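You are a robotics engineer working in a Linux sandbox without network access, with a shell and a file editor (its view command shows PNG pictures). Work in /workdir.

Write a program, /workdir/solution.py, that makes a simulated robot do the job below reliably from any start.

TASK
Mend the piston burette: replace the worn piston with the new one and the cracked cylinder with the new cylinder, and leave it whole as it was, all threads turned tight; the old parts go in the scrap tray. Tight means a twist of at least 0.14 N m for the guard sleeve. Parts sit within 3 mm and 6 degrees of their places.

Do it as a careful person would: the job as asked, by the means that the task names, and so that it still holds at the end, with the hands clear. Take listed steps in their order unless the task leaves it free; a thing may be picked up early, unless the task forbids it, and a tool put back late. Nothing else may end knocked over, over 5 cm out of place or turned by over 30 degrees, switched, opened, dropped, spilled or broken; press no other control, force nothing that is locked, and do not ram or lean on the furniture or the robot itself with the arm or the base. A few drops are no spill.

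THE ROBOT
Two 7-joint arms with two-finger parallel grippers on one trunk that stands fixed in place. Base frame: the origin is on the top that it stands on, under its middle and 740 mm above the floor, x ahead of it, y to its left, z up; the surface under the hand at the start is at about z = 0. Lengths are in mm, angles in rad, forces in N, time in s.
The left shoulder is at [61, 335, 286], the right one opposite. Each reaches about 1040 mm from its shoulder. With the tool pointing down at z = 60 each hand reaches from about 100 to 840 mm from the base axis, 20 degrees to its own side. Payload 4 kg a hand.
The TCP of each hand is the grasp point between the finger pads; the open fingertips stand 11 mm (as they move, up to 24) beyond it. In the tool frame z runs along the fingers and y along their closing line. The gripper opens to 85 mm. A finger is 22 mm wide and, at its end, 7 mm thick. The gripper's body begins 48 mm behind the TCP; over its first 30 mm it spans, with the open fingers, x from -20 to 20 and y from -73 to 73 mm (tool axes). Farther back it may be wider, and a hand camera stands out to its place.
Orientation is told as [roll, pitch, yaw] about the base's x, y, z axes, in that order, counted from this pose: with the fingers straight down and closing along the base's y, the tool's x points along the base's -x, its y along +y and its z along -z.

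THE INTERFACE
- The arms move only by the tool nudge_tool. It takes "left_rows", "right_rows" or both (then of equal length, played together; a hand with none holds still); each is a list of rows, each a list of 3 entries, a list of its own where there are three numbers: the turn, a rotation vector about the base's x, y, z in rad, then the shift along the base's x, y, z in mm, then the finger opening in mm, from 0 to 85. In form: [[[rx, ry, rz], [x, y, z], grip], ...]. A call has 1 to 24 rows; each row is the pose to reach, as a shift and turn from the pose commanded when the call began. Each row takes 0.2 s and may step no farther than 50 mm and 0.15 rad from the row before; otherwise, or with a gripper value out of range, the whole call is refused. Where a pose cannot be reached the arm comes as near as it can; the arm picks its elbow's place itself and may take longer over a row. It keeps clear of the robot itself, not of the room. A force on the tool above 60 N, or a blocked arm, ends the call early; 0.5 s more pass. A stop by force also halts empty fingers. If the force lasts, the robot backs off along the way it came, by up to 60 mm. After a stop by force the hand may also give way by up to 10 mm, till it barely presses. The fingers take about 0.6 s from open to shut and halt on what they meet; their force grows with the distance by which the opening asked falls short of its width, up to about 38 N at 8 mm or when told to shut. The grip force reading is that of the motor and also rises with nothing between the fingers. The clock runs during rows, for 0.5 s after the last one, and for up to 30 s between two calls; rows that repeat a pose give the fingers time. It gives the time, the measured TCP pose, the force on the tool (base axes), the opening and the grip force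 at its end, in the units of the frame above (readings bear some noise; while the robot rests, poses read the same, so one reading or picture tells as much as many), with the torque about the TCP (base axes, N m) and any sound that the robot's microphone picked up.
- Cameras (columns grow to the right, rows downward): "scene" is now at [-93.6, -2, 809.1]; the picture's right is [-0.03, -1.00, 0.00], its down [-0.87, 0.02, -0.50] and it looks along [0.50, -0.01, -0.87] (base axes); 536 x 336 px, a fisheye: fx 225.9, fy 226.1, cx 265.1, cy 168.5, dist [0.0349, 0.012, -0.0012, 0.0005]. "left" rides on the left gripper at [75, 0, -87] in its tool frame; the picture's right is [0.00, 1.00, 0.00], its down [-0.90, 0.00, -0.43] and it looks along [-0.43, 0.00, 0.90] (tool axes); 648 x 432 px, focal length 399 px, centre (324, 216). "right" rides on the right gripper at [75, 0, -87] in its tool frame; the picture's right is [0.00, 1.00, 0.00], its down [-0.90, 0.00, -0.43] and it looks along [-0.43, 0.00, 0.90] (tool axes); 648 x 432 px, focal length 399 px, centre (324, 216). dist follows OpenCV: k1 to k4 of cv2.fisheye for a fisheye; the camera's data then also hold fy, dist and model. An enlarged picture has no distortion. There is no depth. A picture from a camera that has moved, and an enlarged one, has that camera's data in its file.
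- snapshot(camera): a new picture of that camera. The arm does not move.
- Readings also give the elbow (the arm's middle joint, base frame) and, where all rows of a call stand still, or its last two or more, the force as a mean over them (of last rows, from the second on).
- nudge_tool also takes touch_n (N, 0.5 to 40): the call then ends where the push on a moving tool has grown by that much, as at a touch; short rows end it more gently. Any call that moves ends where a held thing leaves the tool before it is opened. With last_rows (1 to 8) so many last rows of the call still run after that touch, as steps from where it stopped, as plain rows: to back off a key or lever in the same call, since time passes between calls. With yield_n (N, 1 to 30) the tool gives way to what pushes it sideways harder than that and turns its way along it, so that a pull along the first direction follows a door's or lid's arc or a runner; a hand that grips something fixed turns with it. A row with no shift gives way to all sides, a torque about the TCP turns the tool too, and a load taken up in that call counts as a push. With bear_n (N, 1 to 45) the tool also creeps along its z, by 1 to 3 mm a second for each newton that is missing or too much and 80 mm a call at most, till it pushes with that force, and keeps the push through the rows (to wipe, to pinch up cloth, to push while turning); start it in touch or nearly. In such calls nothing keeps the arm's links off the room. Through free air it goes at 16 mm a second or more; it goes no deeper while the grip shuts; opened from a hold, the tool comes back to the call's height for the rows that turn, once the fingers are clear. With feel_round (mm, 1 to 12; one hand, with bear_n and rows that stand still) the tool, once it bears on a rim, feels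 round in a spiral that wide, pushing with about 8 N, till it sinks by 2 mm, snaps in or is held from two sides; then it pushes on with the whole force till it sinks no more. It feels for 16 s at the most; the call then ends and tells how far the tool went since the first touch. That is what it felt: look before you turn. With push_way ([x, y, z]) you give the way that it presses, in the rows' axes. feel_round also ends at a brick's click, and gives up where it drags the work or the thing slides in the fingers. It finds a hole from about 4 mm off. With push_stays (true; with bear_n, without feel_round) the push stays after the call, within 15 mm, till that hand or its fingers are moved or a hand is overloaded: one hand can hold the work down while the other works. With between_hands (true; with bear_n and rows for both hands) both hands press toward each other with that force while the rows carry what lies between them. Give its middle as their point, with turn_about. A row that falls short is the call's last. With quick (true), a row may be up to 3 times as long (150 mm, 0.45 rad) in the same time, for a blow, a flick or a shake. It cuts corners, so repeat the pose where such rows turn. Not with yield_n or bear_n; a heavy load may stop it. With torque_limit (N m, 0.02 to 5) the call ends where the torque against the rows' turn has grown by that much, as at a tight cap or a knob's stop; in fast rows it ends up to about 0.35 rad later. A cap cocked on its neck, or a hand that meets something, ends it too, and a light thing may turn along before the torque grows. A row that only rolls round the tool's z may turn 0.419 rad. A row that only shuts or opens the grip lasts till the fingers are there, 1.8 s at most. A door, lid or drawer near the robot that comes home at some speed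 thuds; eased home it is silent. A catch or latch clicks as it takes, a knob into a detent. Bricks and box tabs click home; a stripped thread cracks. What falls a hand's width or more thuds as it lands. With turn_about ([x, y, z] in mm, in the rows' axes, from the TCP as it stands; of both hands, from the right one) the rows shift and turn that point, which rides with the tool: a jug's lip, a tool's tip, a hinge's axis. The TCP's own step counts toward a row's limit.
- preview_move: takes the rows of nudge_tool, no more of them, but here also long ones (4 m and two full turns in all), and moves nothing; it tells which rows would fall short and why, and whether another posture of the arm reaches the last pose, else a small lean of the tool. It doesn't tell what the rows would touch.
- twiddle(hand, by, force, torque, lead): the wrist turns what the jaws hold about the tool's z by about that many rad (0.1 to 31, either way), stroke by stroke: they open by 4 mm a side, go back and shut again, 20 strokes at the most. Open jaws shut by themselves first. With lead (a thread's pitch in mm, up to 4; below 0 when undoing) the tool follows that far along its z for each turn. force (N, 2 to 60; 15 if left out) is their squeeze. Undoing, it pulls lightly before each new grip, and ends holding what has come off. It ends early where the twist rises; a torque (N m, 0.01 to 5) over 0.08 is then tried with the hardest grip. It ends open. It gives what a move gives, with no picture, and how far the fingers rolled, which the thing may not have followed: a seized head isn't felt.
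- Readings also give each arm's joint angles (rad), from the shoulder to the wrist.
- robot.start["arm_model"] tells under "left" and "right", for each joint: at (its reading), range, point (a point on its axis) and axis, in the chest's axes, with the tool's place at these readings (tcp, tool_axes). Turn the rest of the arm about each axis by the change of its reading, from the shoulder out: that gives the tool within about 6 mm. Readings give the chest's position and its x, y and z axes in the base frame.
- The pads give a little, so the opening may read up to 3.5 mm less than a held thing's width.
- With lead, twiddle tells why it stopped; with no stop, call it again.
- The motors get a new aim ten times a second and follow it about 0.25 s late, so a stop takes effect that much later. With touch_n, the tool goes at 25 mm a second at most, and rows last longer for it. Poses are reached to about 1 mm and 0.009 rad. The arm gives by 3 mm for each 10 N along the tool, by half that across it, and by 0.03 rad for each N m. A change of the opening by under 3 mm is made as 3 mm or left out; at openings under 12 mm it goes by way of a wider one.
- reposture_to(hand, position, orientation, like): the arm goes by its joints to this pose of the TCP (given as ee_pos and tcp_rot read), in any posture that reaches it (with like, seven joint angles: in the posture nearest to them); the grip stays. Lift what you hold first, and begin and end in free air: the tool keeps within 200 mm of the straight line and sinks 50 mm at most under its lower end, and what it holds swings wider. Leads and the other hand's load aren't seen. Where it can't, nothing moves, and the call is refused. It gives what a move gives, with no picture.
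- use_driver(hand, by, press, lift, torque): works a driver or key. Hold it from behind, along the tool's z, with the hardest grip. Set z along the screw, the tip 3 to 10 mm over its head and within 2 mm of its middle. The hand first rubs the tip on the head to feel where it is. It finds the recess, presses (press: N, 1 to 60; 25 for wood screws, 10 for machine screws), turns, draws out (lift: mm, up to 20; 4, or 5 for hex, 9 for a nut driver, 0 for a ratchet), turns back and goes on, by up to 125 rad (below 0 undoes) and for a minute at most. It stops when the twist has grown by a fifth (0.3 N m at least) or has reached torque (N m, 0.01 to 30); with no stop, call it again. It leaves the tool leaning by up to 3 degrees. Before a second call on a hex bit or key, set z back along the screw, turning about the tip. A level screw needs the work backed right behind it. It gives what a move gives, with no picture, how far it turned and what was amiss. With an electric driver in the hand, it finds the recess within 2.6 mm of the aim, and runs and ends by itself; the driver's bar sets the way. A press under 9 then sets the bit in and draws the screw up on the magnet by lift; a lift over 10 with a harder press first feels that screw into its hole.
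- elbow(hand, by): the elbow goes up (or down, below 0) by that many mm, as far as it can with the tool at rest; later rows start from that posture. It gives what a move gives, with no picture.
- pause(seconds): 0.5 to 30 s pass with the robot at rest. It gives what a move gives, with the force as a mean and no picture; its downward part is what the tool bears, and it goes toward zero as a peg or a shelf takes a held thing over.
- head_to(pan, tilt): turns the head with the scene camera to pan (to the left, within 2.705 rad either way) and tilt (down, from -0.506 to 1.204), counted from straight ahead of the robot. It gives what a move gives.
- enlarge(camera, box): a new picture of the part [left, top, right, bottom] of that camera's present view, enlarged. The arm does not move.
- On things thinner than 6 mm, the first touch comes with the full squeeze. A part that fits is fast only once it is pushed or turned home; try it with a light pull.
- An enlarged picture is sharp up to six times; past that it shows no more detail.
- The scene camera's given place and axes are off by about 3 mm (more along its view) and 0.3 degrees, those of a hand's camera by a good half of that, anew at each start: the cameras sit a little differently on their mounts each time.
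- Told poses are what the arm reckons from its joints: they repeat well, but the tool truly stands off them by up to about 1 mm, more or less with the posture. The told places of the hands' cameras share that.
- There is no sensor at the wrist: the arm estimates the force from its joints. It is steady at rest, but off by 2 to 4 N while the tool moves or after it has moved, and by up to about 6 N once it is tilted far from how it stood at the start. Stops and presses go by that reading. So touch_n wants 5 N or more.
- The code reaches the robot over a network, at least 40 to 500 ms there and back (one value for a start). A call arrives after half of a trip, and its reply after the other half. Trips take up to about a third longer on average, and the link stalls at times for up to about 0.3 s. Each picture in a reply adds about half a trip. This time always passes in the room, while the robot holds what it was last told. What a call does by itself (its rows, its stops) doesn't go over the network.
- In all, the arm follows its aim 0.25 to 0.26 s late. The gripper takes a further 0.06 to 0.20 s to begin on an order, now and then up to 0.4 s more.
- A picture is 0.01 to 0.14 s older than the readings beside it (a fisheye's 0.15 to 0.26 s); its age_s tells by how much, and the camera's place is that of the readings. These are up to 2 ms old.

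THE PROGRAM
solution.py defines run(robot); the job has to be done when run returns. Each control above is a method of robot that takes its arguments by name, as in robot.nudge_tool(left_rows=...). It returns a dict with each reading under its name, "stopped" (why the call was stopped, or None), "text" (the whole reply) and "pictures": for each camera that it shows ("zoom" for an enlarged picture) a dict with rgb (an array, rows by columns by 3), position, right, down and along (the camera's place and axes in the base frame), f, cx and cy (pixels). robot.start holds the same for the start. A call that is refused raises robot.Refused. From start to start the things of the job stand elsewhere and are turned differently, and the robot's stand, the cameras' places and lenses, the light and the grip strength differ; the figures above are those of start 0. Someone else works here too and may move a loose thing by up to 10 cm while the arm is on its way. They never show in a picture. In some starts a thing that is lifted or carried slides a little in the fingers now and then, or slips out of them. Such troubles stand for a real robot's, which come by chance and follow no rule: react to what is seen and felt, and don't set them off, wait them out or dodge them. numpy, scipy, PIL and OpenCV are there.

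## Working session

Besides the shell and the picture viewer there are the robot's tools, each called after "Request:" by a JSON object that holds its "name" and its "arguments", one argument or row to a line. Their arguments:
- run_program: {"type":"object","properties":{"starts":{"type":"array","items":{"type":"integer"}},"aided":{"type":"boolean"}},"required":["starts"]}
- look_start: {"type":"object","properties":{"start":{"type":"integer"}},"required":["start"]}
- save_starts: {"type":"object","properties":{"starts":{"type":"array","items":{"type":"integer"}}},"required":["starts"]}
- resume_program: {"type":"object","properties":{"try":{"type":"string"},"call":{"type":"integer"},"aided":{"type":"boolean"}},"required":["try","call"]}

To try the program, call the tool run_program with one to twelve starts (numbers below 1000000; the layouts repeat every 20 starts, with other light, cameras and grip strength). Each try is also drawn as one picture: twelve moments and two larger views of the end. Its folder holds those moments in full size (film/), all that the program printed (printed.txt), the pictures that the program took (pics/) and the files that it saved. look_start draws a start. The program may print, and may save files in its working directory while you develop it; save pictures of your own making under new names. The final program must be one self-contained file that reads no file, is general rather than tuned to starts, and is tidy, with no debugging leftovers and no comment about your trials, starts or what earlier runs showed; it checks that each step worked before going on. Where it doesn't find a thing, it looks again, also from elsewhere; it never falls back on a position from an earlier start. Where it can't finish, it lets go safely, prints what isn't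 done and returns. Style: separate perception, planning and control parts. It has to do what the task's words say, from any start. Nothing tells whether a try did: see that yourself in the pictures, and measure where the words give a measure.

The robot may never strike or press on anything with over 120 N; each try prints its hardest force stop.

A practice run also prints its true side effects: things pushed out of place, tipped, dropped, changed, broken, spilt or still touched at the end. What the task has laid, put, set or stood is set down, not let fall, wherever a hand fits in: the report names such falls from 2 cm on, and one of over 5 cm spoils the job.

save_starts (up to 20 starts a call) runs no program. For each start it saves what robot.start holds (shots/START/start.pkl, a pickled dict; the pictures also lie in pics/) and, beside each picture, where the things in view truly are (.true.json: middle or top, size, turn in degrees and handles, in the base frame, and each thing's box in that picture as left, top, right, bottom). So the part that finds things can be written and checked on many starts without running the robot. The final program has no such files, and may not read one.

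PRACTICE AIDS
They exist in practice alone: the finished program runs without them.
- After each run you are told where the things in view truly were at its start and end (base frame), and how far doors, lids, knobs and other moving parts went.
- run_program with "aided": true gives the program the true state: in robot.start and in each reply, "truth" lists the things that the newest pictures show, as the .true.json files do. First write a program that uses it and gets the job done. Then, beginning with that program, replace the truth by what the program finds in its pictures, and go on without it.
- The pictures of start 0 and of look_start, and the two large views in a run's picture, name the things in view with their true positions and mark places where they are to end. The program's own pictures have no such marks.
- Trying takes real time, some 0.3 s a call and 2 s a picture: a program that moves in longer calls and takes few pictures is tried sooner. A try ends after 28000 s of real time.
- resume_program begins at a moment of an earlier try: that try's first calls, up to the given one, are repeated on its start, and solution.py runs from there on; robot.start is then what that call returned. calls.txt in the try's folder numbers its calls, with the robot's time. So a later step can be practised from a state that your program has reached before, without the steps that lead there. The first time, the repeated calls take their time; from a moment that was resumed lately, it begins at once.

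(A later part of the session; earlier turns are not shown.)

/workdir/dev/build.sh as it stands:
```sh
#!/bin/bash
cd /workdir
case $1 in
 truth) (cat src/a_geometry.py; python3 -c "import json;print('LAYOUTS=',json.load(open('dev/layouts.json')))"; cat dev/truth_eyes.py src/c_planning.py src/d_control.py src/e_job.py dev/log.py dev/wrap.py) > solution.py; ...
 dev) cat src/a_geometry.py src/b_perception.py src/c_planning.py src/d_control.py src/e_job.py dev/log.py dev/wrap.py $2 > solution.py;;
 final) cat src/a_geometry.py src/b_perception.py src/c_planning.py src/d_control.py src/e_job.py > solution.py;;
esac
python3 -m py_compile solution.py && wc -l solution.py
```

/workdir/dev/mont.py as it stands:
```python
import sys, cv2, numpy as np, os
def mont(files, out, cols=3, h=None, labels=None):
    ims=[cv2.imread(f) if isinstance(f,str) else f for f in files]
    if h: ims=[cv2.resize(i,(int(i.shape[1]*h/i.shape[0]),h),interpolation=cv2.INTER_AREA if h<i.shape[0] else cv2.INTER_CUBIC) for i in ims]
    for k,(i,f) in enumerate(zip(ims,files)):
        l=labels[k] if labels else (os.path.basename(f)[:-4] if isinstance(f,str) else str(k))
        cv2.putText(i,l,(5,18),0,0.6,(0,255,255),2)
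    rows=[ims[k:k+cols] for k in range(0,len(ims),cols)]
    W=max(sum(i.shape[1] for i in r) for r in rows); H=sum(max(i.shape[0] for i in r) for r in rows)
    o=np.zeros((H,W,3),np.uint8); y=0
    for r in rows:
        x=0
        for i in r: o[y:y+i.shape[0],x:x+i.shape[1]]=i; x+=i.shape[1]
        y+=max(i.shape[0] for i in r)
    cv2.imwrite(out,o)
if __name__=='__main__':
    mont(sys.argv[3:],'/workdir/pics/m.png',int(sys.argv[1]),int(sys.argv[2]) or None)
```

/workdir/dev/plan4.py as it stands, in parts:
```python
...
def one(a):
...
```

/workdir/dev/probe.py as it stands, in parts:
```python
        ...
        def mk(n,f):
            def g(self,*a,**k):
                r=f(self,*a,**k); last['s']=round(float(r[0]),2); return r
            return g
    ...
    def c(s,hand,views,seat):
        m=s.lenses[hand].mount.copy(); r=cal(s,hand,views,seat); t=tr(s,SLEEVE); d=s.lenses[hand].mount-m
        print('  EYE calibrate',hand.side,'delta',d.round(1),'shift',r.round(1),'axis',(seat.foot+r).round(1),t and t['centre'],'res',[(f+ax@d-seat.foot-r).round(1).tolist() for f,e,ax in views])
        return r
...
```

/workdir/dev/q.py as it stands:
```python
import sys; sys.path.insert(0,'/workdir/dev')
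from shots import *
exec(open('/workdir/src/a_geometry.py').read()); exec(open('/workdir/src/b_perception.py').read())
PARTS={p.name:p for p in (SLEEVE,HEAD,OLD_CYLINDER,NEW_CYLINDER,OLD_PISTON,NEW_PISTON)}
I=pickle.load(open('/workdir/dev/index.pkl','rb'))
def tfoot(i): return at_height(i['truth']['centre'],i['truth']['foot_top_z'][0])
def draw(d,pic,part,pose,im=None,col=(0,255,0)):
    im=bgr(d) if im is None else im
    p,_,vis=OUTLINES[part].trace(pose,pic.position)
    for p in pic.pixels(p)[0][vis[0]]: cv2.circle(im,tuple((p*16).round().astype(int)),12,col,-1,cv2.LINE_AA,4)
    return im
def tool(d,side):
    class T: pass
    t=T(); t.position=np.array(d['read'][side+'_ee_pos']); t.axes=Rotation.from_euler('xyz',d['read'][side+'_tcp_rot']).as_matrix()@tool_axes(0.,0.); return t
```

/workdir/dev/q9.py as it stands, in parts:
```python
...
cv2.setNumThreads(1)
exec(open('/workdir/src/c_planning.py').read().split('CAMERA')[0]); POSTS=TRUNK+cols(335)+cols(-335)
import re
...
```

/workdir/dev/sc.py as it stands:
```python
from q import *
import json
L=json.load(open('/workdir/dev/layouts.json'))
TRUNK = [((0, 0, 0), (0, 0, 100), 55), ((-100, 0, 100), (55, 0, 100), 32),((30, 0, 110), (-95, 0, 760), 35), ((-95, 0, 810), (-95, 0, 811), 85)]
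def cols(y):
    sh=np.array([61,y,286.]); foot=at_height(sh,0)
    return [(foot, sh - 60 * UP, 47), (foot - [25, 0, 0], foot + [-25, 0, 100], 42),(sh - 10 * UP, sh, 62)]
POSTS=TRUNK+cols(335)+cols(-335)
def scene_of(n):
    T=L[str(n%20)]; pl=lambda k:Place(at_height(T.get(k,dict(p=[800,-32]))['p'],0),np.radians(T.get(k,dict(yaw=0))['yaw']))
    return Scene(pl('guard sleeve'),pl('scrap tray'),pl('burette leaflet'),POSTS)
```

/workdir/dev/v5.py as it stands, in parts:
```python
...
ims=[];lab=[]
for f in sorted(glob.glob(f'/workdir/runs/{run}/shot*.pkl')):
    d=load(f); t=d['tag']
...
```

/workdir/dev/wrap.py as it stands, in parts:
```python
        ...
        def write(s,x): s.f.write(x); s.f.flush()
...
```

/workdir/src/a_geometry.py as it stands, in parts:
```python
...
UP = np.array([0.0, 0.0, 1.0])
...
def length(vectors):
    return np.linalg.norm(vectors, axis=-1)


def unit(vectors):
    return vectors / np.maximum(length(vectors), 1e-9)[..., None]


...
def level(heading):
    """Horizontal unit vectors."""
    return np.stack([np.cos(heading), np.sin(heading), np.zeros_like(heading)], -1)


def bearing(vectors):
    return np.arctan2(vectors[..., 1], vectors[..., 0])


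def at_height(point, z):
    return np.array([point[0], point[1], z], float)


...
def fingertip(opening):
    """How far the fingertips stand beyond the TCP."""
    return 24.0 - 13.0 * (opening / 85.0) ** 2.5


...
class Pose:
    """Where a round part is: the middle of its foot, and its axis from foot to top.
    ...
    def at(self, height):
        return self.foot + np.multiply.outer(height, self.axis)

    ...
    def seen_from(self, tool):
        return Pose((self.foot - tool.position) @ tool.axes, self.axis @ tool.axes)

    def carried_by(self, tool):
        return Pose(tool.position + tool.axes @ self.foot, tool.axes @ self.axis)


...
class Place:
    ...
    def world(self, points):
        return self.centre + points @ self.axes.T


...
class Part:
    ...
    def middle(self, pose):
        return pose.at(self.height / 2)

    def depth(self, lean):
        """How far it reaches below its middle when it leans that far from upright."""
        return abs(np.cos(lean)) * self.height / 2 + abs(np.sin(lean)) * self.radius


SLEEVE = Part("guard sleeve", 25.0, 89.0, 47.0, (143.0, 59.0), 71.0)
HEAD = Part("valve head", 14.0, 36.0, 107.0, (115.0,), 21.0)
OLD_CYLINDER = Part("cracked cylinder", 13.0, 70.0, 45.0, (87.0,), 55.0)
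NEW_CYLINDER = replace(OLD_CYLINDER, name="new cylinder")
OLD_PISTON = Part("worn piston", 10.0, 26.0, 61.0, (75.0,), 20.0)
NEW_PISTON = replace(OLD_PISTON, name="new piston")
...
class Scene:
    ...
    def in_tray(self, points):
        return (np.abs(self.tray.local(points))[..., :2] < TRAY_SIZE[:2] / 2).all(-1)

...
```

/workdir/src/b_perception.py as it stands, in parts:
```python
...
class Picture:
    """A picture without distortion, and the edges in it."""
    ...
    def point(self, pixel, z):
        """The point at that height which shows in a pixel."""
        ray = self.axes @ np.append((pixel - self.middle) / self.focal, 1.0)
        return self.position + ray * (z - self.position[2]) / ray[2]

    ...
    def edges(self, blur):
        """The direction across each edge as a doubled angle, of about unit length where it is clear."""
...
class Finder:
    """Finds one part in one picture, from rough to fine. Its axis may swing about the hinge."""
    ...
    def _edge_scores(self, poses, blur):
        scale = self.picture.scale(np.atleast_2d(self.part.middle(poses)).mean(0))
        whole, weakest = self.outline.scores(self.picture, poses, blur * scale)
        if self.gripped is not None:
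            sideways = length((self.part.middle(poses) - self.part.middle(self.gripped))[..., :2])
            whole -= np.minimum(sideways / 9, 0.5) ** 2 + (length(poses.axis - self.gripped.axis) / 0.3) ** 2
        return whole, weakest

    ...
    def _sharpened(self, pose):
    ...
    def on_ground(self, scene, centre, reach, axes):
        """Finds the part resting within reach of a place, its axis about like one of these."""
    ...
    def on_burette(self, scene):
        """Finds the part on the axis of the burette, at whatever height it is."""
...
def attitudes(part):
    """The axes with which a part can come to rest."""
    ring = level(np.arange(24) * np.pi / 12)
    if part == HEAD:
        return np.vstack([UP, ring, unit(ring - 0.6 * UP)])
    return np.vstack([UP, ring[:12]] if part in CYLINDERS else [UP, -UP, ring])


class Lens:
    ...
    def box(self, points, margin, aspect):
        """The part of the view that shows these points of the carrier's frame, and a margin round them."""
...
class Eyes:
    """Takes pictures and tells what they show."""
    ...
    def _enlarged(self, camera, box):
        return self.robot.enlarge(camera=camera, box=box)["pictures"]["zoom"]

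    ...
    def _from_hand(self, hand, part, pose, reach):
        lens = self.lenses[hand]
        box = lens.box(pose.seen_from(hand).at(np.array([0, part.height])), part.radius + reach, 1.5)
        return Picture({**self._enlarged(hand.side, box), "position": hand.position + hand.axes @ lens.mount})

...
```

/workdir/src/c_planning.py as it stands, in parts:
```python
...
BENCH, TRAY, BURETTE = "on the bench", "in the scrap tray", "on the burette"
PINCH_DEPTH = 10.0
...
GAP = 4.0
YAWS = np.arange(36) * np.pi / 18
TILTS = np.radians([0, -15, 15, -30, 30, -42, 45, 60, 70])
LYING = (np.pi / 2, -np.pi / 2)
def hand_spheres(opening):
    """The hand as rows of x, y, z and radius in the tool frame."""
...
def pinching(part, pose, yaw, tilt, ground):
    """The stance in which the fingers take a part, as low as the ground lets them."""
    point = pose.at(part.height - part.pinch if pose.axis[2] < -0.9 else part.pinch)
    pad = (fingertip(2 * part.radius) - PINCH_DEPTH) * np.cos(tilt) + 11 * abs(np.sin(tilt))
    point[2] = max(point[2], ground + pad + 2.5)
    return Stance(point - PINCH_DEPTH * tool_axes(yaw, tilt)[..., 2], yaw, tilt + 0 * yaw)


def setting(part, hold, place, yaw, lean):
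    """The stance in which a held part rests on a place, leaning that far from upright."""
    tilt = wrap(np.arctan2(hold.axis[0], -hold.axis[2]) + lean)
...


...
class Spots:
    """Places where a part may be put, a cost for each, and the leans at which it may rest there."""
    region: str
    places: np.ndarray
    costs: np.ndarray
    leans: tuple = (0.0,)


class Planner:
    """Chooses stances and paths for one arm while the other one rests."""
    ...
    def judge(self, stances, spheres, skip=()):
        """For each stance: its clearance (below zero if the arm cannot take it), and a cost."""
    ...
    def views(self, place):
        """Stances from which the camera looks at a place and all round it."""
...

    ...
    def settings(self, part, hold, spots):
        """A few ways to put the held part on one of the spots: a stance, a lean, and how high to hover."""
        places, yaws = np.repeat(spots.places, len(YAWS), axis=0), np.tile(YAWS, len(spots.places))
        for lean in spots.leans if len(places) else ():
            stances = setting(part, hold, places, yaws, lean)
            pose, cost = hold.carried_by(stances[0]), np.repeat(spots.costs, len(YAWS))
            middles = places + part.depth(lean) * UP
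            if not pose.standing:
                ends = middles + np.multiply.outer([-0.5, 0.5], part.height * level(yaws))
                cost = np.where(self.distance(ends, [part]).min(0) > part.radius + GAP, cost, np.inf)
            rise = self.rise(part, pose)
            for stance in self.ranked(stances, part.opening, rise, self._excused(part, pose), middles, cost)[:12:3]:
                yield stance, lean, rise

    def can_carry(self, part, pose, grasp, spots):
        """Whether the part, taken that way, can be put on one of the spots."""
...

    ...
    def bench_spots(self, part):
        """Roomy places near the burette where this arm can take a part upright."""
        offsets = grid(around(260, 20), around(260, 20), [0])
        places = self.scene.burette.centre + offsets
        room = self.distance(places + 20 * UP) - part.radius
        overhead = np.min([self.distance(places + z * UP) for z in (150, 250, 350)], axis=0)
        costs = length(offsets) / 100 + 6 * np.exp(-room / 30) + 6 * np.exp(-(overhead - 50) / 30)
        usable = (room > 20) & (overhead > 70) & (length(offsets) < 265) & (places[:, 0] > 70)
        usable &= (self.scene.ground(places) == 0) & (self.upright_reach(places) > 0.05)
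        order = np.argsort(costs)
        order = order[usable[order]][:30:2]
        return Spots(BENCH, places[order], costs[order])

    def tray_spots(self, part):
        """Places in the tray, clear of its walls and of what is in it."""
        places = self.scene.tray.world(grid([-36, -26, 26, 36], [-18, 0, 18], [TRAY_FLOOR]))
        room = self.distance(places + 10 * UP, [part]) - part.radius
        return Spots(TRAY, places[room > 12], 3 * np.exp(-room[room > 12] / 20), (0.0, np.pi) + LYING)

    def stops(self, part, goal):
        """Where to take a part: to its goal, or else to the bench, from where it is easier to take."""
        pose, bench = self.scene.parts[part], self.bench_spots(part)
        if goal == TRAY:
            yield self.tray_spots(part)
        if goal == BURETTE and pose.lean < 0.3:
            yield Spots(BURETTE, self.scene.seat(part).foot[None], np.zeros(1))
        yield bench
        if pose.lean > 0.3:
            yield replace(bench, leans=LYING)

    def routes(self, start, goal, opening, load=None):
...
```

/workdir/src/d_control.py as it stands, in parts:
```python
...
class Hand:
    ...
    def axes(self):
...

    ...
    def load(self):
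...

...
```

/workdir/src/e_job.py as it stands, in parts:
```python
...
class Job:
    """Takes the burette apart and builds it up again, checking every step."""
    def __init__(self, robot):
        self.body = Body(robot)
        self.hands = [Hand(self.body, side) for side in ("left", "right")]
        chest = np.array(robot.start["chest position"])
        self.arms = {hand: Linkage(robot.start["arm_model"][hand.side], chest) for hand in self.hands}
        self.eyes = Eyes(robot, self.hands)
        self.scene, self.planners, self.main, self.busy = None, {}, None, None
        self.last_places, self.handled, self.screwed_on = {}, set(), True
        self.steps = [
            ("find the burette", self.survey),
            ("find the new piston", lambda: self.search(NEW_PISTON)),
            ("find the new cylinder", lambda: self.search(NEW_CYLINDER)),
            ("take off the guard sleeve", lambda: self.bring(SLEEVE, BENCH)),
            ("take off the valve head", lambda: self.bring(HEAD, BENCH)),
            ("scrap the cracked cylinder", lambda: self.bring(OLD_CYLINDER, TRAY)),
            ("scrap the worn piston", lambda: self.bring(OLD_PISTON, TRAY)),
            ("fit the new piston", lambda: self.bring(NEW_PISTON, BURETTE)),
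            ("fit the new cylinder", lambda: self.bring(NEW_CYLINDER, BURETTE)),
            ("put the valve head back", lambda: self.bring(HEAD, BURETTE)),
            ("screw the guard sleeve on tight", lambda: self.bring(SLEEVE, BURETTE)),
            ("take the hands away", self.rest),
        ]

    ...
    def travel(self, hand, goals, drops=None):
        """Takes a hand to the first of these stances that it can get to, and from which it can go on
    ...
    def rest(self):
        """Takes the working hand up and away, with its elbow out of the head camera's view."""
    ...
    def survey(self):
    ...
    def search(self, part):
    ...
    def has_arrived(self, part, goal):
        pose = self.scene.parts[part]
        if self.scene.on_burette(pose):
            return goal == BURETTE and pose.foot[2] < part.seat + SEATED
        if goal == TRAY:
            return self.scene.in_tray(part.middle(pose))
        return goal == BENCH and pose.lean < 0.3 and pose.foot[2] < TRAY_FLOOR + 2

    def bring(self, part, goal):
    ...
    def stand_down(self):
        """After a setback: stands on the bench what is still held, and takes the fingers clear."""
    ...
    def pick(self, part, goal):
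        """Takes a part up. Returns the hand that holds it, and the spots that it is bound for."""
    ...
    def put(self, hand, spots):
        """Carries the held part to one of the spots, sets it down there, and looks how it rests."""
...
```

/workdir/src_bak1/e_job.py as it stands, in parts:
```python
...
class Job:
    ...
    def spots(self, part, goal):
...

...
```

View /workdir/pics/m.png

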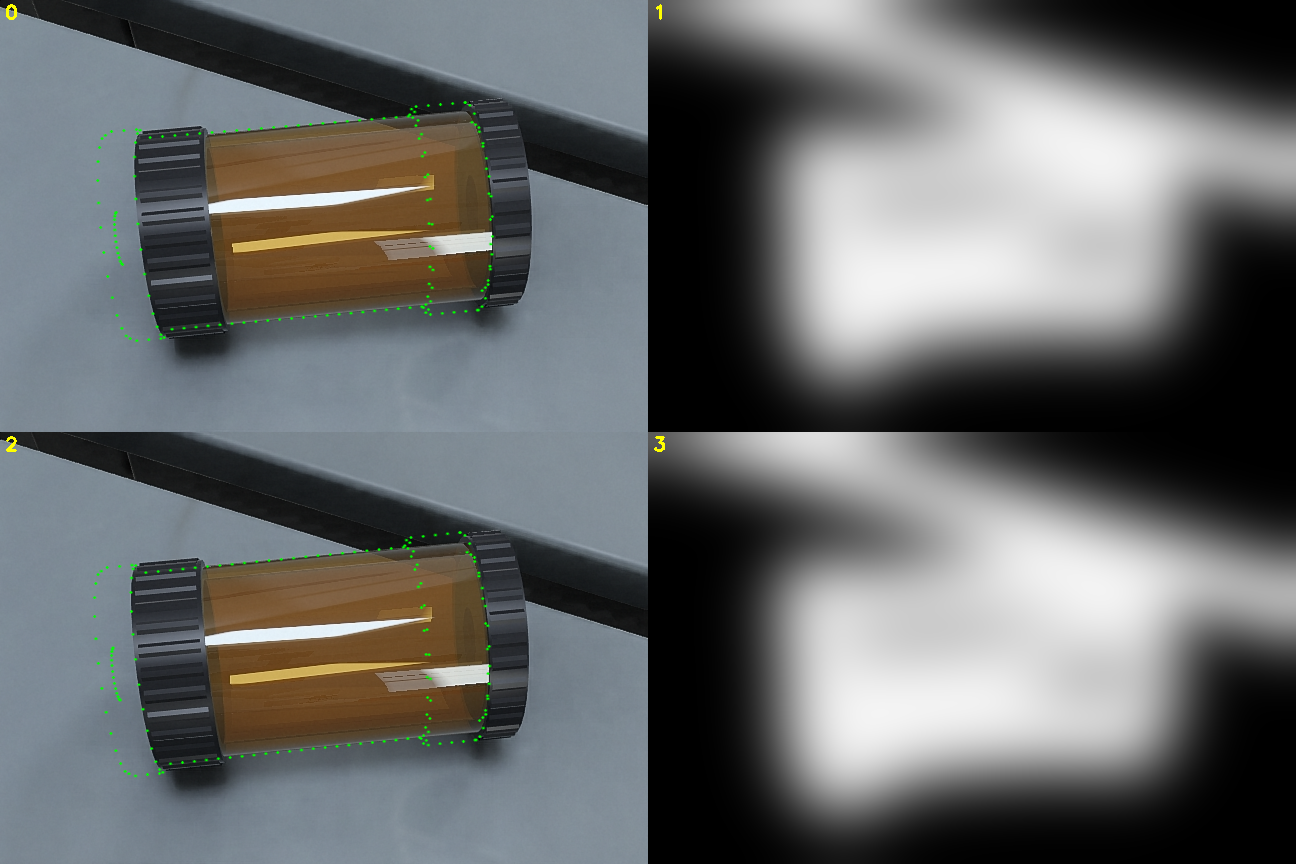

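```bash
cd /workdir/dev; cat > q10.py <<'E'
from sc import *
from mont import mont
ims=[]
for n in (241,254):
    d=load(f'/workdir/runs/032_start58/shot{n:04d}.pkl'); t=d['tag']; h=tool(d,t['side'])
    data=dict(d['cam'],rgb=bgr(d)[...,::-1]); data['position']=h.position+h.axes@t['mount']
    pic=Picture(data); sc=scene_of(58); F=Finder(pic,SLEEVE)
    s,p=F.on_ground(sc,np.array([516,-590,25.]),16,attitudes(SLEEVE))
    ax=-p.axis; g=Pose(np.array([516,-590,25.5])-44.5*ax,ax); s,p=F._sharpened(g)
    print(s,SLEEVE.middle(p),p.axis,F._edge_scores(p,.12),F._edge_scores(p,.4),F._edge_scores(p,1.4), d['truth'])
    ims.append(draw(d,pic,SLEEVE,p)); ims.append(cv2.cvtColor((length(pic.edges(0))*200).clip(0,255).astype(np.uint8),cv2.COLOR_GRAY2BGR))
mont(ims,'/workdir/pics/m.png',2,432)
E
python3 q10.py
```

```text
0.30889688037817525 [ 517.41617325 -592.09097277   21.86397013] [-0.89962565 -0.436662    0.        ] (array([0.45120903]), array([0.17338587])) (array([0.36405093]), array([0.07133821])) (array([0.17345779]), array([-0.05972435])) [{'name': 'new cylinder', 'centre': [208.0, 0.0, 80.0], 'size': [26.0, 26.0, 70.0], 'yaw': -52.0, 'tilt': 0, 'foot_top_z': [45.0, 115.0]}, {'name': 'guard sleeve', 'centre': [516.0, -590.0, 25.0], 'size': [50.0, 50.0, 89.0], 'yaw': 116.0, 'tilt': 90, 'foot_top_z': [-8.0, 58.0]}, {'name': 'scrap', 'top': [217.0, -250.0, 4.0], 'size': [144.0, 114.0], 'yaw': -90.0}, {'name': 'scrap tray', 'centre': [217.0, -250.0, 14.0], 'size': [150.0, 120.0, 28.0], 'yaw': -90.0, 'tilt': 0, 'foot_top_z': [0.0, 28.0]}, {'name': 'burette leaflet', 'centre': [546.0, -47.0, 133.0], 'size': [420.0, 193.0, 265.0], 'yaw': -79.0, 'tilt': 0, 'foot_top_z': [0.0, 265.0]}]
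0.2915069684031866 [ 517.4230203  -592.00268281   22.43010818] [-0.89883922 -0.43827851  0.        ] (array([0.43444697]), array([0.15382105])) (array([0.35785249]), array([0.05920622])) (array([0.17070483]), array([-0.0634816])) [{'name': 'new cylinder', 'centre': [208.0, 0.0, 80.0], 'size': [26.0, 26.0, 70.0], 'yaw': -52.0, 'tilt': 0, 'foot_top_z': [45.0, 115.0]}, {'name': 'guard sleeve', 'centre': [516.0, -590.0, 25.0], 'size': [50.0, 50.0, 89.0], 'yaw': 116.0, 'tilt': 90, 'foot_top_z': [-8.0, 58.0]}, {'name': 'scrap', 'top': [217.0, -250.0, 4.0], 'size': [144.0, 114.0], 'yaw': -90.0}, {'name': 'scrap tray', 'centre': [217.0, -250.0, 14.0], 'size': [150.0, 120.0, 28.0], 'yaw': -90.0, 'tilt': 0, 'foot_top_z': [0.0, 28.0]}, {'name': 'burette leaflet', 'centre': [546.0, -47.0, 133.0], 'size': [420.0, 193.0, 265.0], 'yaw': -79.0, 'tilt': 0, 'foot_top_z': [0.0, 265.0]}]
```

View /workdir/pics/m.png

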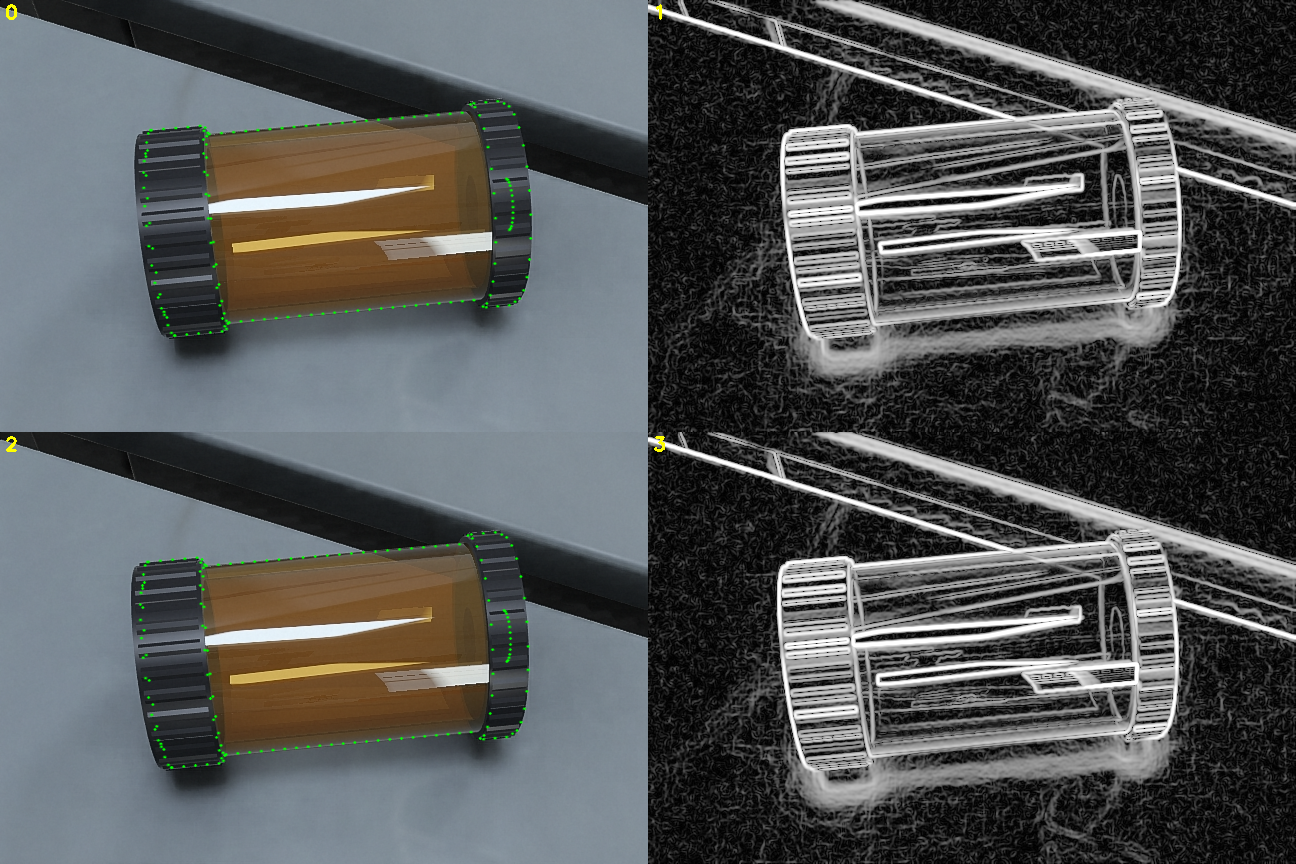

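```bash
cd /workdir; cp -r src src_bak2; python3 - <<'E'
p='src/c_planning.py'; s=open(p).read()
def rep(a,b):
    global s
    assert s.count(a)==1,(s.count(a),a)
    s=s.replace(a,b)
rep('''    point = pose.at(part.height - part.pinch if pose.axis[2] < -0.9 else part.pinch)
    pad = (fingertip(2 * part.radius) - PINCH_DEPTH) * np.cos(tilt) + 11 * abs(np.sin(tilt))
    point[2] = max(point[2], ground + pad + 2.5)
''','''    point = pose.foot + np.where(pose.axis[..., 2:] < -0.9, part.height - part.pinch, part.pinch) * pose.axis
    pad = (fingertip(2 * part.radius) - PINCH_DEPTH) * np.cos(tilt) + 11 * abs(np.sin(tilt))
    point[..., 2] = np.maximum(point[..., 2], ground + pad + 2.5)
''')
rep('''    """Places where a part may be put, a cost for each, and the leans at which it may rest there."""
    region: str
    places: np.ndarray
    costs: np.ndarray
    leans: tuple = (0.0,)
''','''    """Places where a part may be put, and the leans at which it may rest there.
    The costs have a row for each place, and in it one value, or one for each heading of the part."""
    region: str
    places: np.ndarray
    costs: np.ndarray
    leans: tuple = (0.0,)

    def choices(self, lean):
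        """Each place with each yaw of the tool, and the cost of that."""
        costs = np.roll(self.costs + 0 * YAWS, len(YAWS) // 2 if lean < 0 else 0, axis=1)
        return np.repeat(self.places, len(YAWS), axis=0), np.tile(YAWS, len(self.places)), costs.ravel()
''')
rep('''        places, yaws = np.repeat(spots.places, len(YAWS), axis=0), np.tile(YAWS, len(spots.places))
        for lean in spots.leans if len(places) else ():
            stances = setting(part, hold, places, yaws, lean)
            pose, cost = hold.carried_by(stances[0]), np.repeat(spots.costs, len(YAWS))
            middles = places + part.depth(lean) * UP
''','''        for lean in spots.leans if len(spots.places) else ():
            places, yaws, cost = spots.choices(lean)
            stances = setting(part, hold, places, yaws, lean)
            pose, middles = hold.carried_by(stances[0]), places + part.depth(lean) * UP
''')
rep('''        return Spots(BENCH, places[order], costs[order])
''','''        return Spots(BENCH, places[order], costs[order, None])

    def lying_spots(self, part):
        """Places and headings at which this arm can take a lying part in such a way as to stand it up."""
        bench = self.bench_spots(part)
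        places, headings, costs = bench.choices(LYING[0])
        poses = Pose(places + part.radius * UP - part.height / 2 * level(headings), level(headings))
        grasps = pinching(part, poses, headings + np.pi, np.radians(-30), 0.0)
        gaps, effort = self.judge(grasps, hand_spheres(part.opening + 4 * GAP), [part])
        costs = np.where(gaps > 2 * GAP, costs + effort, np.inf)
        return Spots(BENCH, bench.places, costs.reshape(-1, len(YAWS)), LYING)
''')
rep('''3 * np.exp(-room[room > 12] / 20)''','''3 * np.exp(-room[room > 12, None] / 20)''')
rep('''        pose, bench = self.scene.parts[part], self.bench_spots(part)
''','''        pose = self.scene.parts[part]
''')
rep('''np.zeros(1))
        yield bench
        if pose.lean > 0.3:
            yield replace(bench, leans=LYING)
''','''np.zeros((1, 1)))
        yield self.bench_spots(part)
        if pose.lean > 0.3:
            yield self.lying_spots(part)
''')
open(p,'w').write(s)
E
cd dev; time python3 plan4.py 60 lying inv 2>&1 | cut -c1-330
```

```text
Counter({('lying', 'ok'): 41, ('inv', 'FAIL'): 20, ('lying', 'FAIL'): 16, ('inv', 'ok'): 16, ('lying', 'LOOP'): 3})
Counter({2: 23, 3: 20, 1: 13, 4: 1}) max t 12
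('lying', 0, 'LOOP', 'valve head', [246.0, -114.0], ['l0', 'l0', 'l0', 'l0', 'LOOP'], 7, 40, 5)
('lying', 1, 'FAIL', 'worn piston', [229.0, 23.0], ['FAIL'], 11, 24, 0)
('lying', 2, 'FAIL', 'valve head', [316.0, -34.0], ['FAIL'], -96, 20, 0)
('lying', 3, 'FAIL', 'valve head', [78.0, 240.0], ['FAIL'], -127, 45, 0)
('lying', 6, 'FAIL', 'worn piston', [285.0, 156.0], ['FAIL'], -90, 22, 0)
('lying', 7, 'FAIL', 'guard sleeve', [306.0, -64.0], ['FAIL'], 102, 43, 0)
('lying', 9, 'FAIL', 'worn piston', [220.0, 132.0], ['FAIL'], -48, 22, 0)
('lying', 13, 'FAIL', 'guard sleeve', [156.0, 89.0], ['FAIL'], 164, 27, 0)
('lying', 15, 'FAIL', 'guard sleeve', [211.0, -148.0], ['FAIL'], 18, 54, 0)
('lying', 16, 'LOOP', 'new piston', [213.0, 102.0], ['l-15', 'l0', 'l0', 'l0', 'LOOP'], 140, 58, 3)
('lying', 3, 'FAIL', 'guard sleeve', [213.0, 207.0], ['FAIL'], -171, 24, 0)
('lying', 4, 'FAIL', 'worn piston', [468.0, -16.0], ['FAIL'], -157, 14, 0)
('lying', 5, 'FAIL', 'new piston', [173.0, 191.0], ['FAIL'], 148, 24, 0)
('lying', 8, 'FAIL', 'new cylinder', [293.0, 325.0], ['FAIL'], 13, 31, 1)
('lying', 12, 'FAIL', 'guard sleeve', [61.0, 87.0], ['FAIL'], 130, 51, 0)
('lying', 17, 'FAIL', 'valve head', [307.0, 115.0], ['FAIL'], 98, 43, 0)
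('lying', 0, 'FAIL', 'new piston', [327.0, -228.0], ['FAIL'], 24, 24, 0)
('lying', 3, 'LOOP', 'new piston', [194.0, 292.0], ['r0', 'r0', 'r0', 'r0', 'LOOP'], -23, 66, 4)
('lying', 13, 'FAIL', 'valve head', [150.0, 54.0], ['FAIL'], -47, 28, 0)
('inv', 9, 'FAIL', 'worn piston', [220.0, 132.0], ['FAIL'], -180, 22, 0)
('inv', 12, 'FAIL', 'new piston', [402.0, 268.0], ['FAIL'], -180, 23, 1)
('inv', 16, 'FAIL', 'new piston', [213.0, 102.0], ['FAIL'], -180, 58, 1)
('inv', 19, 'FAIL', 'new piston', [466.0, 74.0], ['FAIL'], -180, 45, 1)
('inv', 0, 'FAIL', 'guard sleeve', [90.0, -122.0], ['FAIL'], -180, 86, 1)
('inv', 3, 'FAIL', 'guard sleeve', [284.0, -2.0], ['FAIL'], -180, 36, 1)
('inv', 4, 'FAIL', 'worn piston', [468.0, -16.0], ['FAIL'], -180, 14, 1)
('inv', 5, 'FAIL', 'new piston', [173.0, 191.0], ['FAIL'], -180, 24, 0)
('inv', 7, 'FAIL', 'guard sleeve', [119.0, 107.0], ['FAIL'], -180, 59, 1)
('inv', 9, 'FAIL', 'guard sleeve', [6.0, 99.0], ['FAIL'], -180, 37, 2)
('inv', 10, 'FAIL', 'guard sleeve', [95.0, 51.0], ['FAIL'], -180, 40, 1)
('inv', 11, 'FAIL', 'new piston', [264.0, 227.0], ['FAIL'], -180, 17, 1)
('inv', 14, 'FAIL', 'guard sleeve', [303.0, -91.0], ['FAIL'], -180, 51, 1)
('inv', 0, 'FAIL', 'new piston', [327.0, -228.0], ['FAIL'], -180, 24, 1)
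('inv', 2, 'FAIL', 'guard sleeve', [256.0, 109.0], ['FAIL'], -180, 43, 1)
('inv', 3, 'FAIL', 'new piston', [194.0, 292.0], ['FAIL'], -180, 66, 1)
('inv', 5, 'FAIL', 'guard sleeve', [171.0, 219.0], ['FAIL'], -180, 44, 1)
('inv', 6, 'FAIL', 'new piston', [149.0, 274.0], ['FAIL'], -180, 58, 1)
('inv', 9, 'FAIL', 'guard sleeve', [225.0, -43.0], ['FAIL'], -180, 23, 1)
('inv', 18, 'FAIL', 'new piston', [352.0, -67.0], ['FAIL'], -180, 70, 1)
real	2m28.553s
user	4m44.666s
sys	0m4.645s
```

```bash
cd /workdir; cat > dev/data_run.py <<'E'

# ---- development-only: lays parts down, turns them over and photographs them
def _data(robot):
    job=Job(robot); job.survey(); job.search(NEW_PISTON); job.search(NEW_CYLINDER)
    rng=np.random.default_rng(int(robot.start['left_ee_pos'][0]*10))
    def true_pose(part,guess):
        t=robot.truth.get(part.name); c=np.array(t['centre'],float)
        if t['tilt']<20: ax=UP
        elif t['tilt']>160: ax=-UP
        else:
            ax=level(np.radians(t['yaw']+90)); ax=ax*np.sign(ax@guess.axis)
            ax=ax*np.sin(np.radians(t['tilt']))+UP*np.cos(np.radians(t['tilt']))
        return Pose(c-part.height/2*ax,ax)
    own=Eyes.sight
    def sight(s,hand,part,guess,scene,axes=None):
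        r=own(s,hand,part,guess,scene,axes)
        return r if scene.on_burette(guess) else true_pose(part,guess)
    Eyes.sight=sight
    def photos(part):
        pose=job.scene.parts[part]; place=at_height(part.middle(pose),0); hand=job.main
        V=job.planners[hand].views(place+np.r_[rng.uniform(-50,50,2),0]); hand.opening=85.0
        for k in range(4):
            if not V or job.travel(hand,[V[rng.integers(min(len(V),60))] for _ in range(3)]) is None: continue
            for kind,g,reach in (('wide',Pose(place),110),('zoom',pose,12)):
                robot.tag=dict(kind=kind,part=part.name,side=hand.side,mount=job.eyes.lenses[hand].mount.copy(),guess=(pose.foot,pose.axis),others={p.name:(q.foot,q.axis) for p,q in job.scene.parts.items()})
                job.eyes._from_hand(hand,part,g,reach)
        job.rest()
        robot.tag=dict(kind='head',part=part.name,side=None,offset=job.eyes.head_offset,guess=(pose.foot,pose.axis),others={p.name:(q.foot,q.axis) for p,q in job.scene.parts.items()})
        job.eyes._enlarged('scene',job.eyes.head.box(place+np.outer([0,part.height],UP),175,1.0))
    stops=Planner.stops
    def go(part,mk):
        Planner.stops=lambda s,p,g:[mk(s)]
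        try: job.put(*job.pick(part,BENCH)); print('PUT',part.name,job.scene.parts[part].axis.round(2)); photos(part); return True
        except (Failure,Setback) as e:
            print('DATA trouble',part.name,e)
            try: job.stand_down()
            except (Failure,Setback) as e: print('DATA trouble 2',e)
        finally: Planner.stops=stops
    for part in (SLEEVE,HEAD,OLD_CYLINDER,OLD_PISTON,NEW_PISTON,NEW_CYLINDER):
        try: job.bring(part,TRAY if part==OLD_CYLINDER and rng.random()<.5 else BENCH)
        except (Failure,Setback) as e: print('DATA bring',e); continue
        if part not in job.scene.parts or job.scene.in_tray(job.scene.parts[part].foot): continue
        def lying(s):
            L=s.lying_spots(part); return replace(L,costs=np.roll(L.costs,18,1)) if part in(SLEEVE,OLD_PISTON,NEW_PISTON) else L
        if go(part,lying) and part in (SLEEVE,OLD_PISTON,NEW_PISTON): go(part,lambda s:replace(s.bench_spots(part),leans=(np.pi,)))
    job.rest()
_run=_data
E
cat dev/probe.py dev/data_run.py > dev/_x.py; dev/build.sh dev dev/_x.py
```

```text
1757 solution.py
```

Request:
{"name": "run_program", "arguments": {
  "starts": [58,48,59],
  "aided": true
}}

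```text
start 58: the program ran to its end; ended at 425 s after 224 calls; force stops 0; side effects: none; picture: runs/033_start58/film.png
truly, at the start (base frame, mm): new cylinder middle [243.0, 266.0, 35.0], turned -2.0 degrees; guard sleeve middle [208.0, 0.0, 92.0], turned -90.0 degrees; scrap top [218.0, -250.0, 4.0], turned -90.0 degrees; burette leaflet middle [546.0, -47.0, 133.0], turned -79.0 degrees; scrap tray middle [218.0, -250.0, 14.0], turned -90.0 degrees
truly, at the end (base frame, mm): new cylinder middle [243.0, 266.0, 35.0], turned -2.0 degrees; valve head middle [349.0, 20.0, 18.0], turned -70.0 degrees; guard sleeve middle [387.0, -120.0, 45.0], turned -72.0 degrees; worn piston middle [88.0, -140.0, 13.0], turned -92.0 degrees; cracked cylinder middle [216.0, -221.0, 39.0], turned -90.0 degrees; scrap top [218.0, -250.0, 4.0], turned -90.0 degrees
PUT guard sleeve [-0.17 -0.98  0.  ]
PUT guard sleeve [-0. -0. -1.]
DATA trouble valve head no hand can get at the valve head
DATA trouble worn piston no hand can get at the worn piston
DATA trouble new piston no hand can get at the new piston
DATA trouble new cylinder no hand can get at the new cylinder cpu 23

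start 48: the program ran to its end; ended at 309 s after 154 calls; force stops 0; side effects: none; picture: runs/033_start48/film.png
truly, at the start (base frame, mm): new piston middle [302.0, 190.0, 13.0], turned -27.0 degrees; new cylinder middle [179.0, 335.0, 35.0], turned -125.0 degrees; valve head middle [258.0, 100.0, 125.0], turned -90.0 degrees; guard sleeve middle [258.0, 100.0, 92.0], turned -90.0 degrees; scrap top [268.0, -150.0, 4.0], turned -90.0 degrees; burette leaflet middle [528.0, 135.0, 133.0], turned -79.0 degrees; scrap tray middle [268.0, -150.0, 14.0], turned -90.0 degrees
truly, at the end (base frame, mm): new piston middle [302.0, 190.0, 13.0], turned -27.0 degrees; new cylinder middle [179.0, 335.0, 35.0], turned -125.0 degrees; valve head middle [298.0, 280.0, 18.0], turned -90.0 degrees; guard sleeve middle [98.0, 140.0, 45.0], turned 148.0 degrees; worn piston middle [238.0, 241.0, 13.0], turned -100.0 degrees; cracked cylinder middle [378.0, -20.0, 35.0], turned -120.0 degrees; scrap top [268.0, -150.0, 4.0], turned -90.0 degrees
DATA trouble guard sleeve no hand can get at the guard sleeve
DATA trouble valve head no hand can get at the valve head
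DATA trouble cracked cylinder no hand can get at the cracked cylinder
DATA trouble worn piston no hand can get at the worn piston
DATA trouble new piston no hand can get at the new piston
DATA trouble new cylinder no hand can get at the new cylinder cpu 20

start 59: the program ran to its end; ended at 383 s after 215 calls; force stops 0; side effects: none; picture: runs/033_start59/film.png
truly, at the start (base frame, mm): new piston middle [426.0, 66.0, 13.0], turned 9.0 degrees; new cylinder middle [553.0, 56.0, 35.0], turned 43.0 degrees; valve head middle [550.0, -42.0, 125.0], turned 0.0 degrees; guard sleeve middle [550.0, -42.0, 92.0], turned 0.0 degrees; scrap top [800.0, -32.0, 4.0], turned 0.0 degrees; burette leaflet middle [673.0, 231.0, 133.0], turned 2.0 degrees
truly, at the end (base frame, mm): new piston middle [426.0, 66.0, 13.0], turned 9.0 degrees; new cylinder middle [553.0, 56.0, 35.0], turned 43.0 degrees; valve head middle [491.0, -202.0, 18.0], turned -10.0 degrees; guard sleeve middle [650.0, -225.0, 45.0], turned -35.0 degrees; worn piston middle [410.0, -142.0, 13.0], turned -11.0 degrees; cracked cylinder middle [350.0, -41.0, 35.0], turned 10.0 degrees; scrap top [800.0, -32.0, 4.0], turned 0.0 degrees
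PUT guard sleeve [ 0.5  -0.87  0.  ]
PUT guard sleeve [-0. -0. -1.]
DATA trouble valve head no hand can get at the valve head
DATA trouble cracked cylinder no hand can get at the cracked cylinder
DATA trouble worn piston no hand can get at the worn piston
DATA trouble new piston no hand can get at the new piston
DATA trouble new cylinder no hand can get at the new cylinder cpu 24
```

```bash
cd /workdir/dev; cat > plan5.py <<'E'
from plan4 import *
import plan4
def dbg(seed):
    keep={}
    b=plan4.bring
    def spy(sc,P,sides,part,goal):
        keep.update(sc=sc,P=P,sides=sides,part=part); return b(sc,P,sides,part,goal)
    plan4.bring=spy; print(one((seed,'lying'))); plan4.bring=b
    sc,P,sides,part=(keep[k] for k in('sc','P','sides','part')); pl=P[sides[0]]; pose=sc.parts[part]; print(pose)
    sp=pl.bench_spots(part); print('spots',len(sp.places))
    for tilt in TILTS:
        for y in (0,np.pi):
            g=pl.grasps(part,pose,np.array([bearing(pose.axis)+y]),tilt)
            if g: print(round(np.degrees(tilt)),round(y),len(list(pl.settings(part,pose.seen_from(g[0]),sp))),pl.can_carry(part,pose,g[0],sp))
for s in (0,16): dbg(s)
E
python3 plan5.py
```

```text
('lying', 0, 'LOOP', 'valve head', [246.0, -114.0], ['l0', 'l0', 'l0', 'l0', 'LOOP'], 7, 40, 5)
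Pose(foot=array([ 239.        , -135.58845727,   14.        ]), axis=array([0.5      , 0.8660254, 0.       ]))
spots 9
0 0 0 False
0 3 0 False
-15 0 0 False
-15 3 1 False
15 0 0 False
15 3 0 False
-30 3 0 False
30 0 0 False
('lying', 16, 'LOOP', 'new piston', [213.0, 102.0], ['l-15', 'l0', 'l0', 'l0', 'LOOP'], 140, 58, 3)
Pose(foot=array([365.74257369, 107.19749921,  10.        ]), axis=array([1.73648178e-01, 9.84807753e-01, 2.10770713e-16]))
spots 15
0 0 0 False
0 3 0 False
-15 0 0 False
-15 3 0 False
15 0 0 False
15 3 0 False
-30 3 0 False
```

```bash
cd /workdir/dev; cat > q11.py <<'E'
from sc import *
from mont import mont
ims=[]
for run,n in (('032_start58',58),('033_start59',59),('032_start70',70),('031_start41',41)):
    fs=sorted(glob.glob(f'/workdir/runs/{run}/shot*.pkl'))
    if not fs: continue
    d=load(fs[0]); c=d['cam']; sc=scene_of(n)
    R=np.stack([c['right'],c['down'],c['along']],-1)
    xs=np.arange(-900,900,2.5); ys=np.arange(800,-600,-2.5)
    P=sc.burette.world(np.stack(np.broadcast_arrays(xs[None,:],ys[:,None],0.),-1))
    l=(P-c['position'])@R; th=np.arctan2(length(l[...,:2]),l[...,2]); k=c['dist']; td=th*(1+k[0]*th**2+k[1]*th**4+k[2]*th**6+k[3]*th**8)
    px=unit(l[...,:2])*td[...,None]*c['f']+[c['cx'],c['cy']]
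    im=cv2.remap(bgr(d),px.astype(np.float32),None,cv2.INTER_CUBIC)
    for v in range(-800,900,100):
        cv2.putText(im,str(v),(int((v+900)/2.5)-10,12),0,.35,(0,255,255),1); cv2.putText(im,str(v),(0,int((800-v)/2.5)+4),0,.35,(0,255,255),1)
        for w in range(-800,900,100): cv2.circle(im,(int((v+900)/2.5),int((800-w)/2.5)),1,(0,255,0),-1)
    ims.append(im)
mont(ims,'/workdir/pics/m.png',2,560)
E
python3 q11.py
```

```text
(no output)
```

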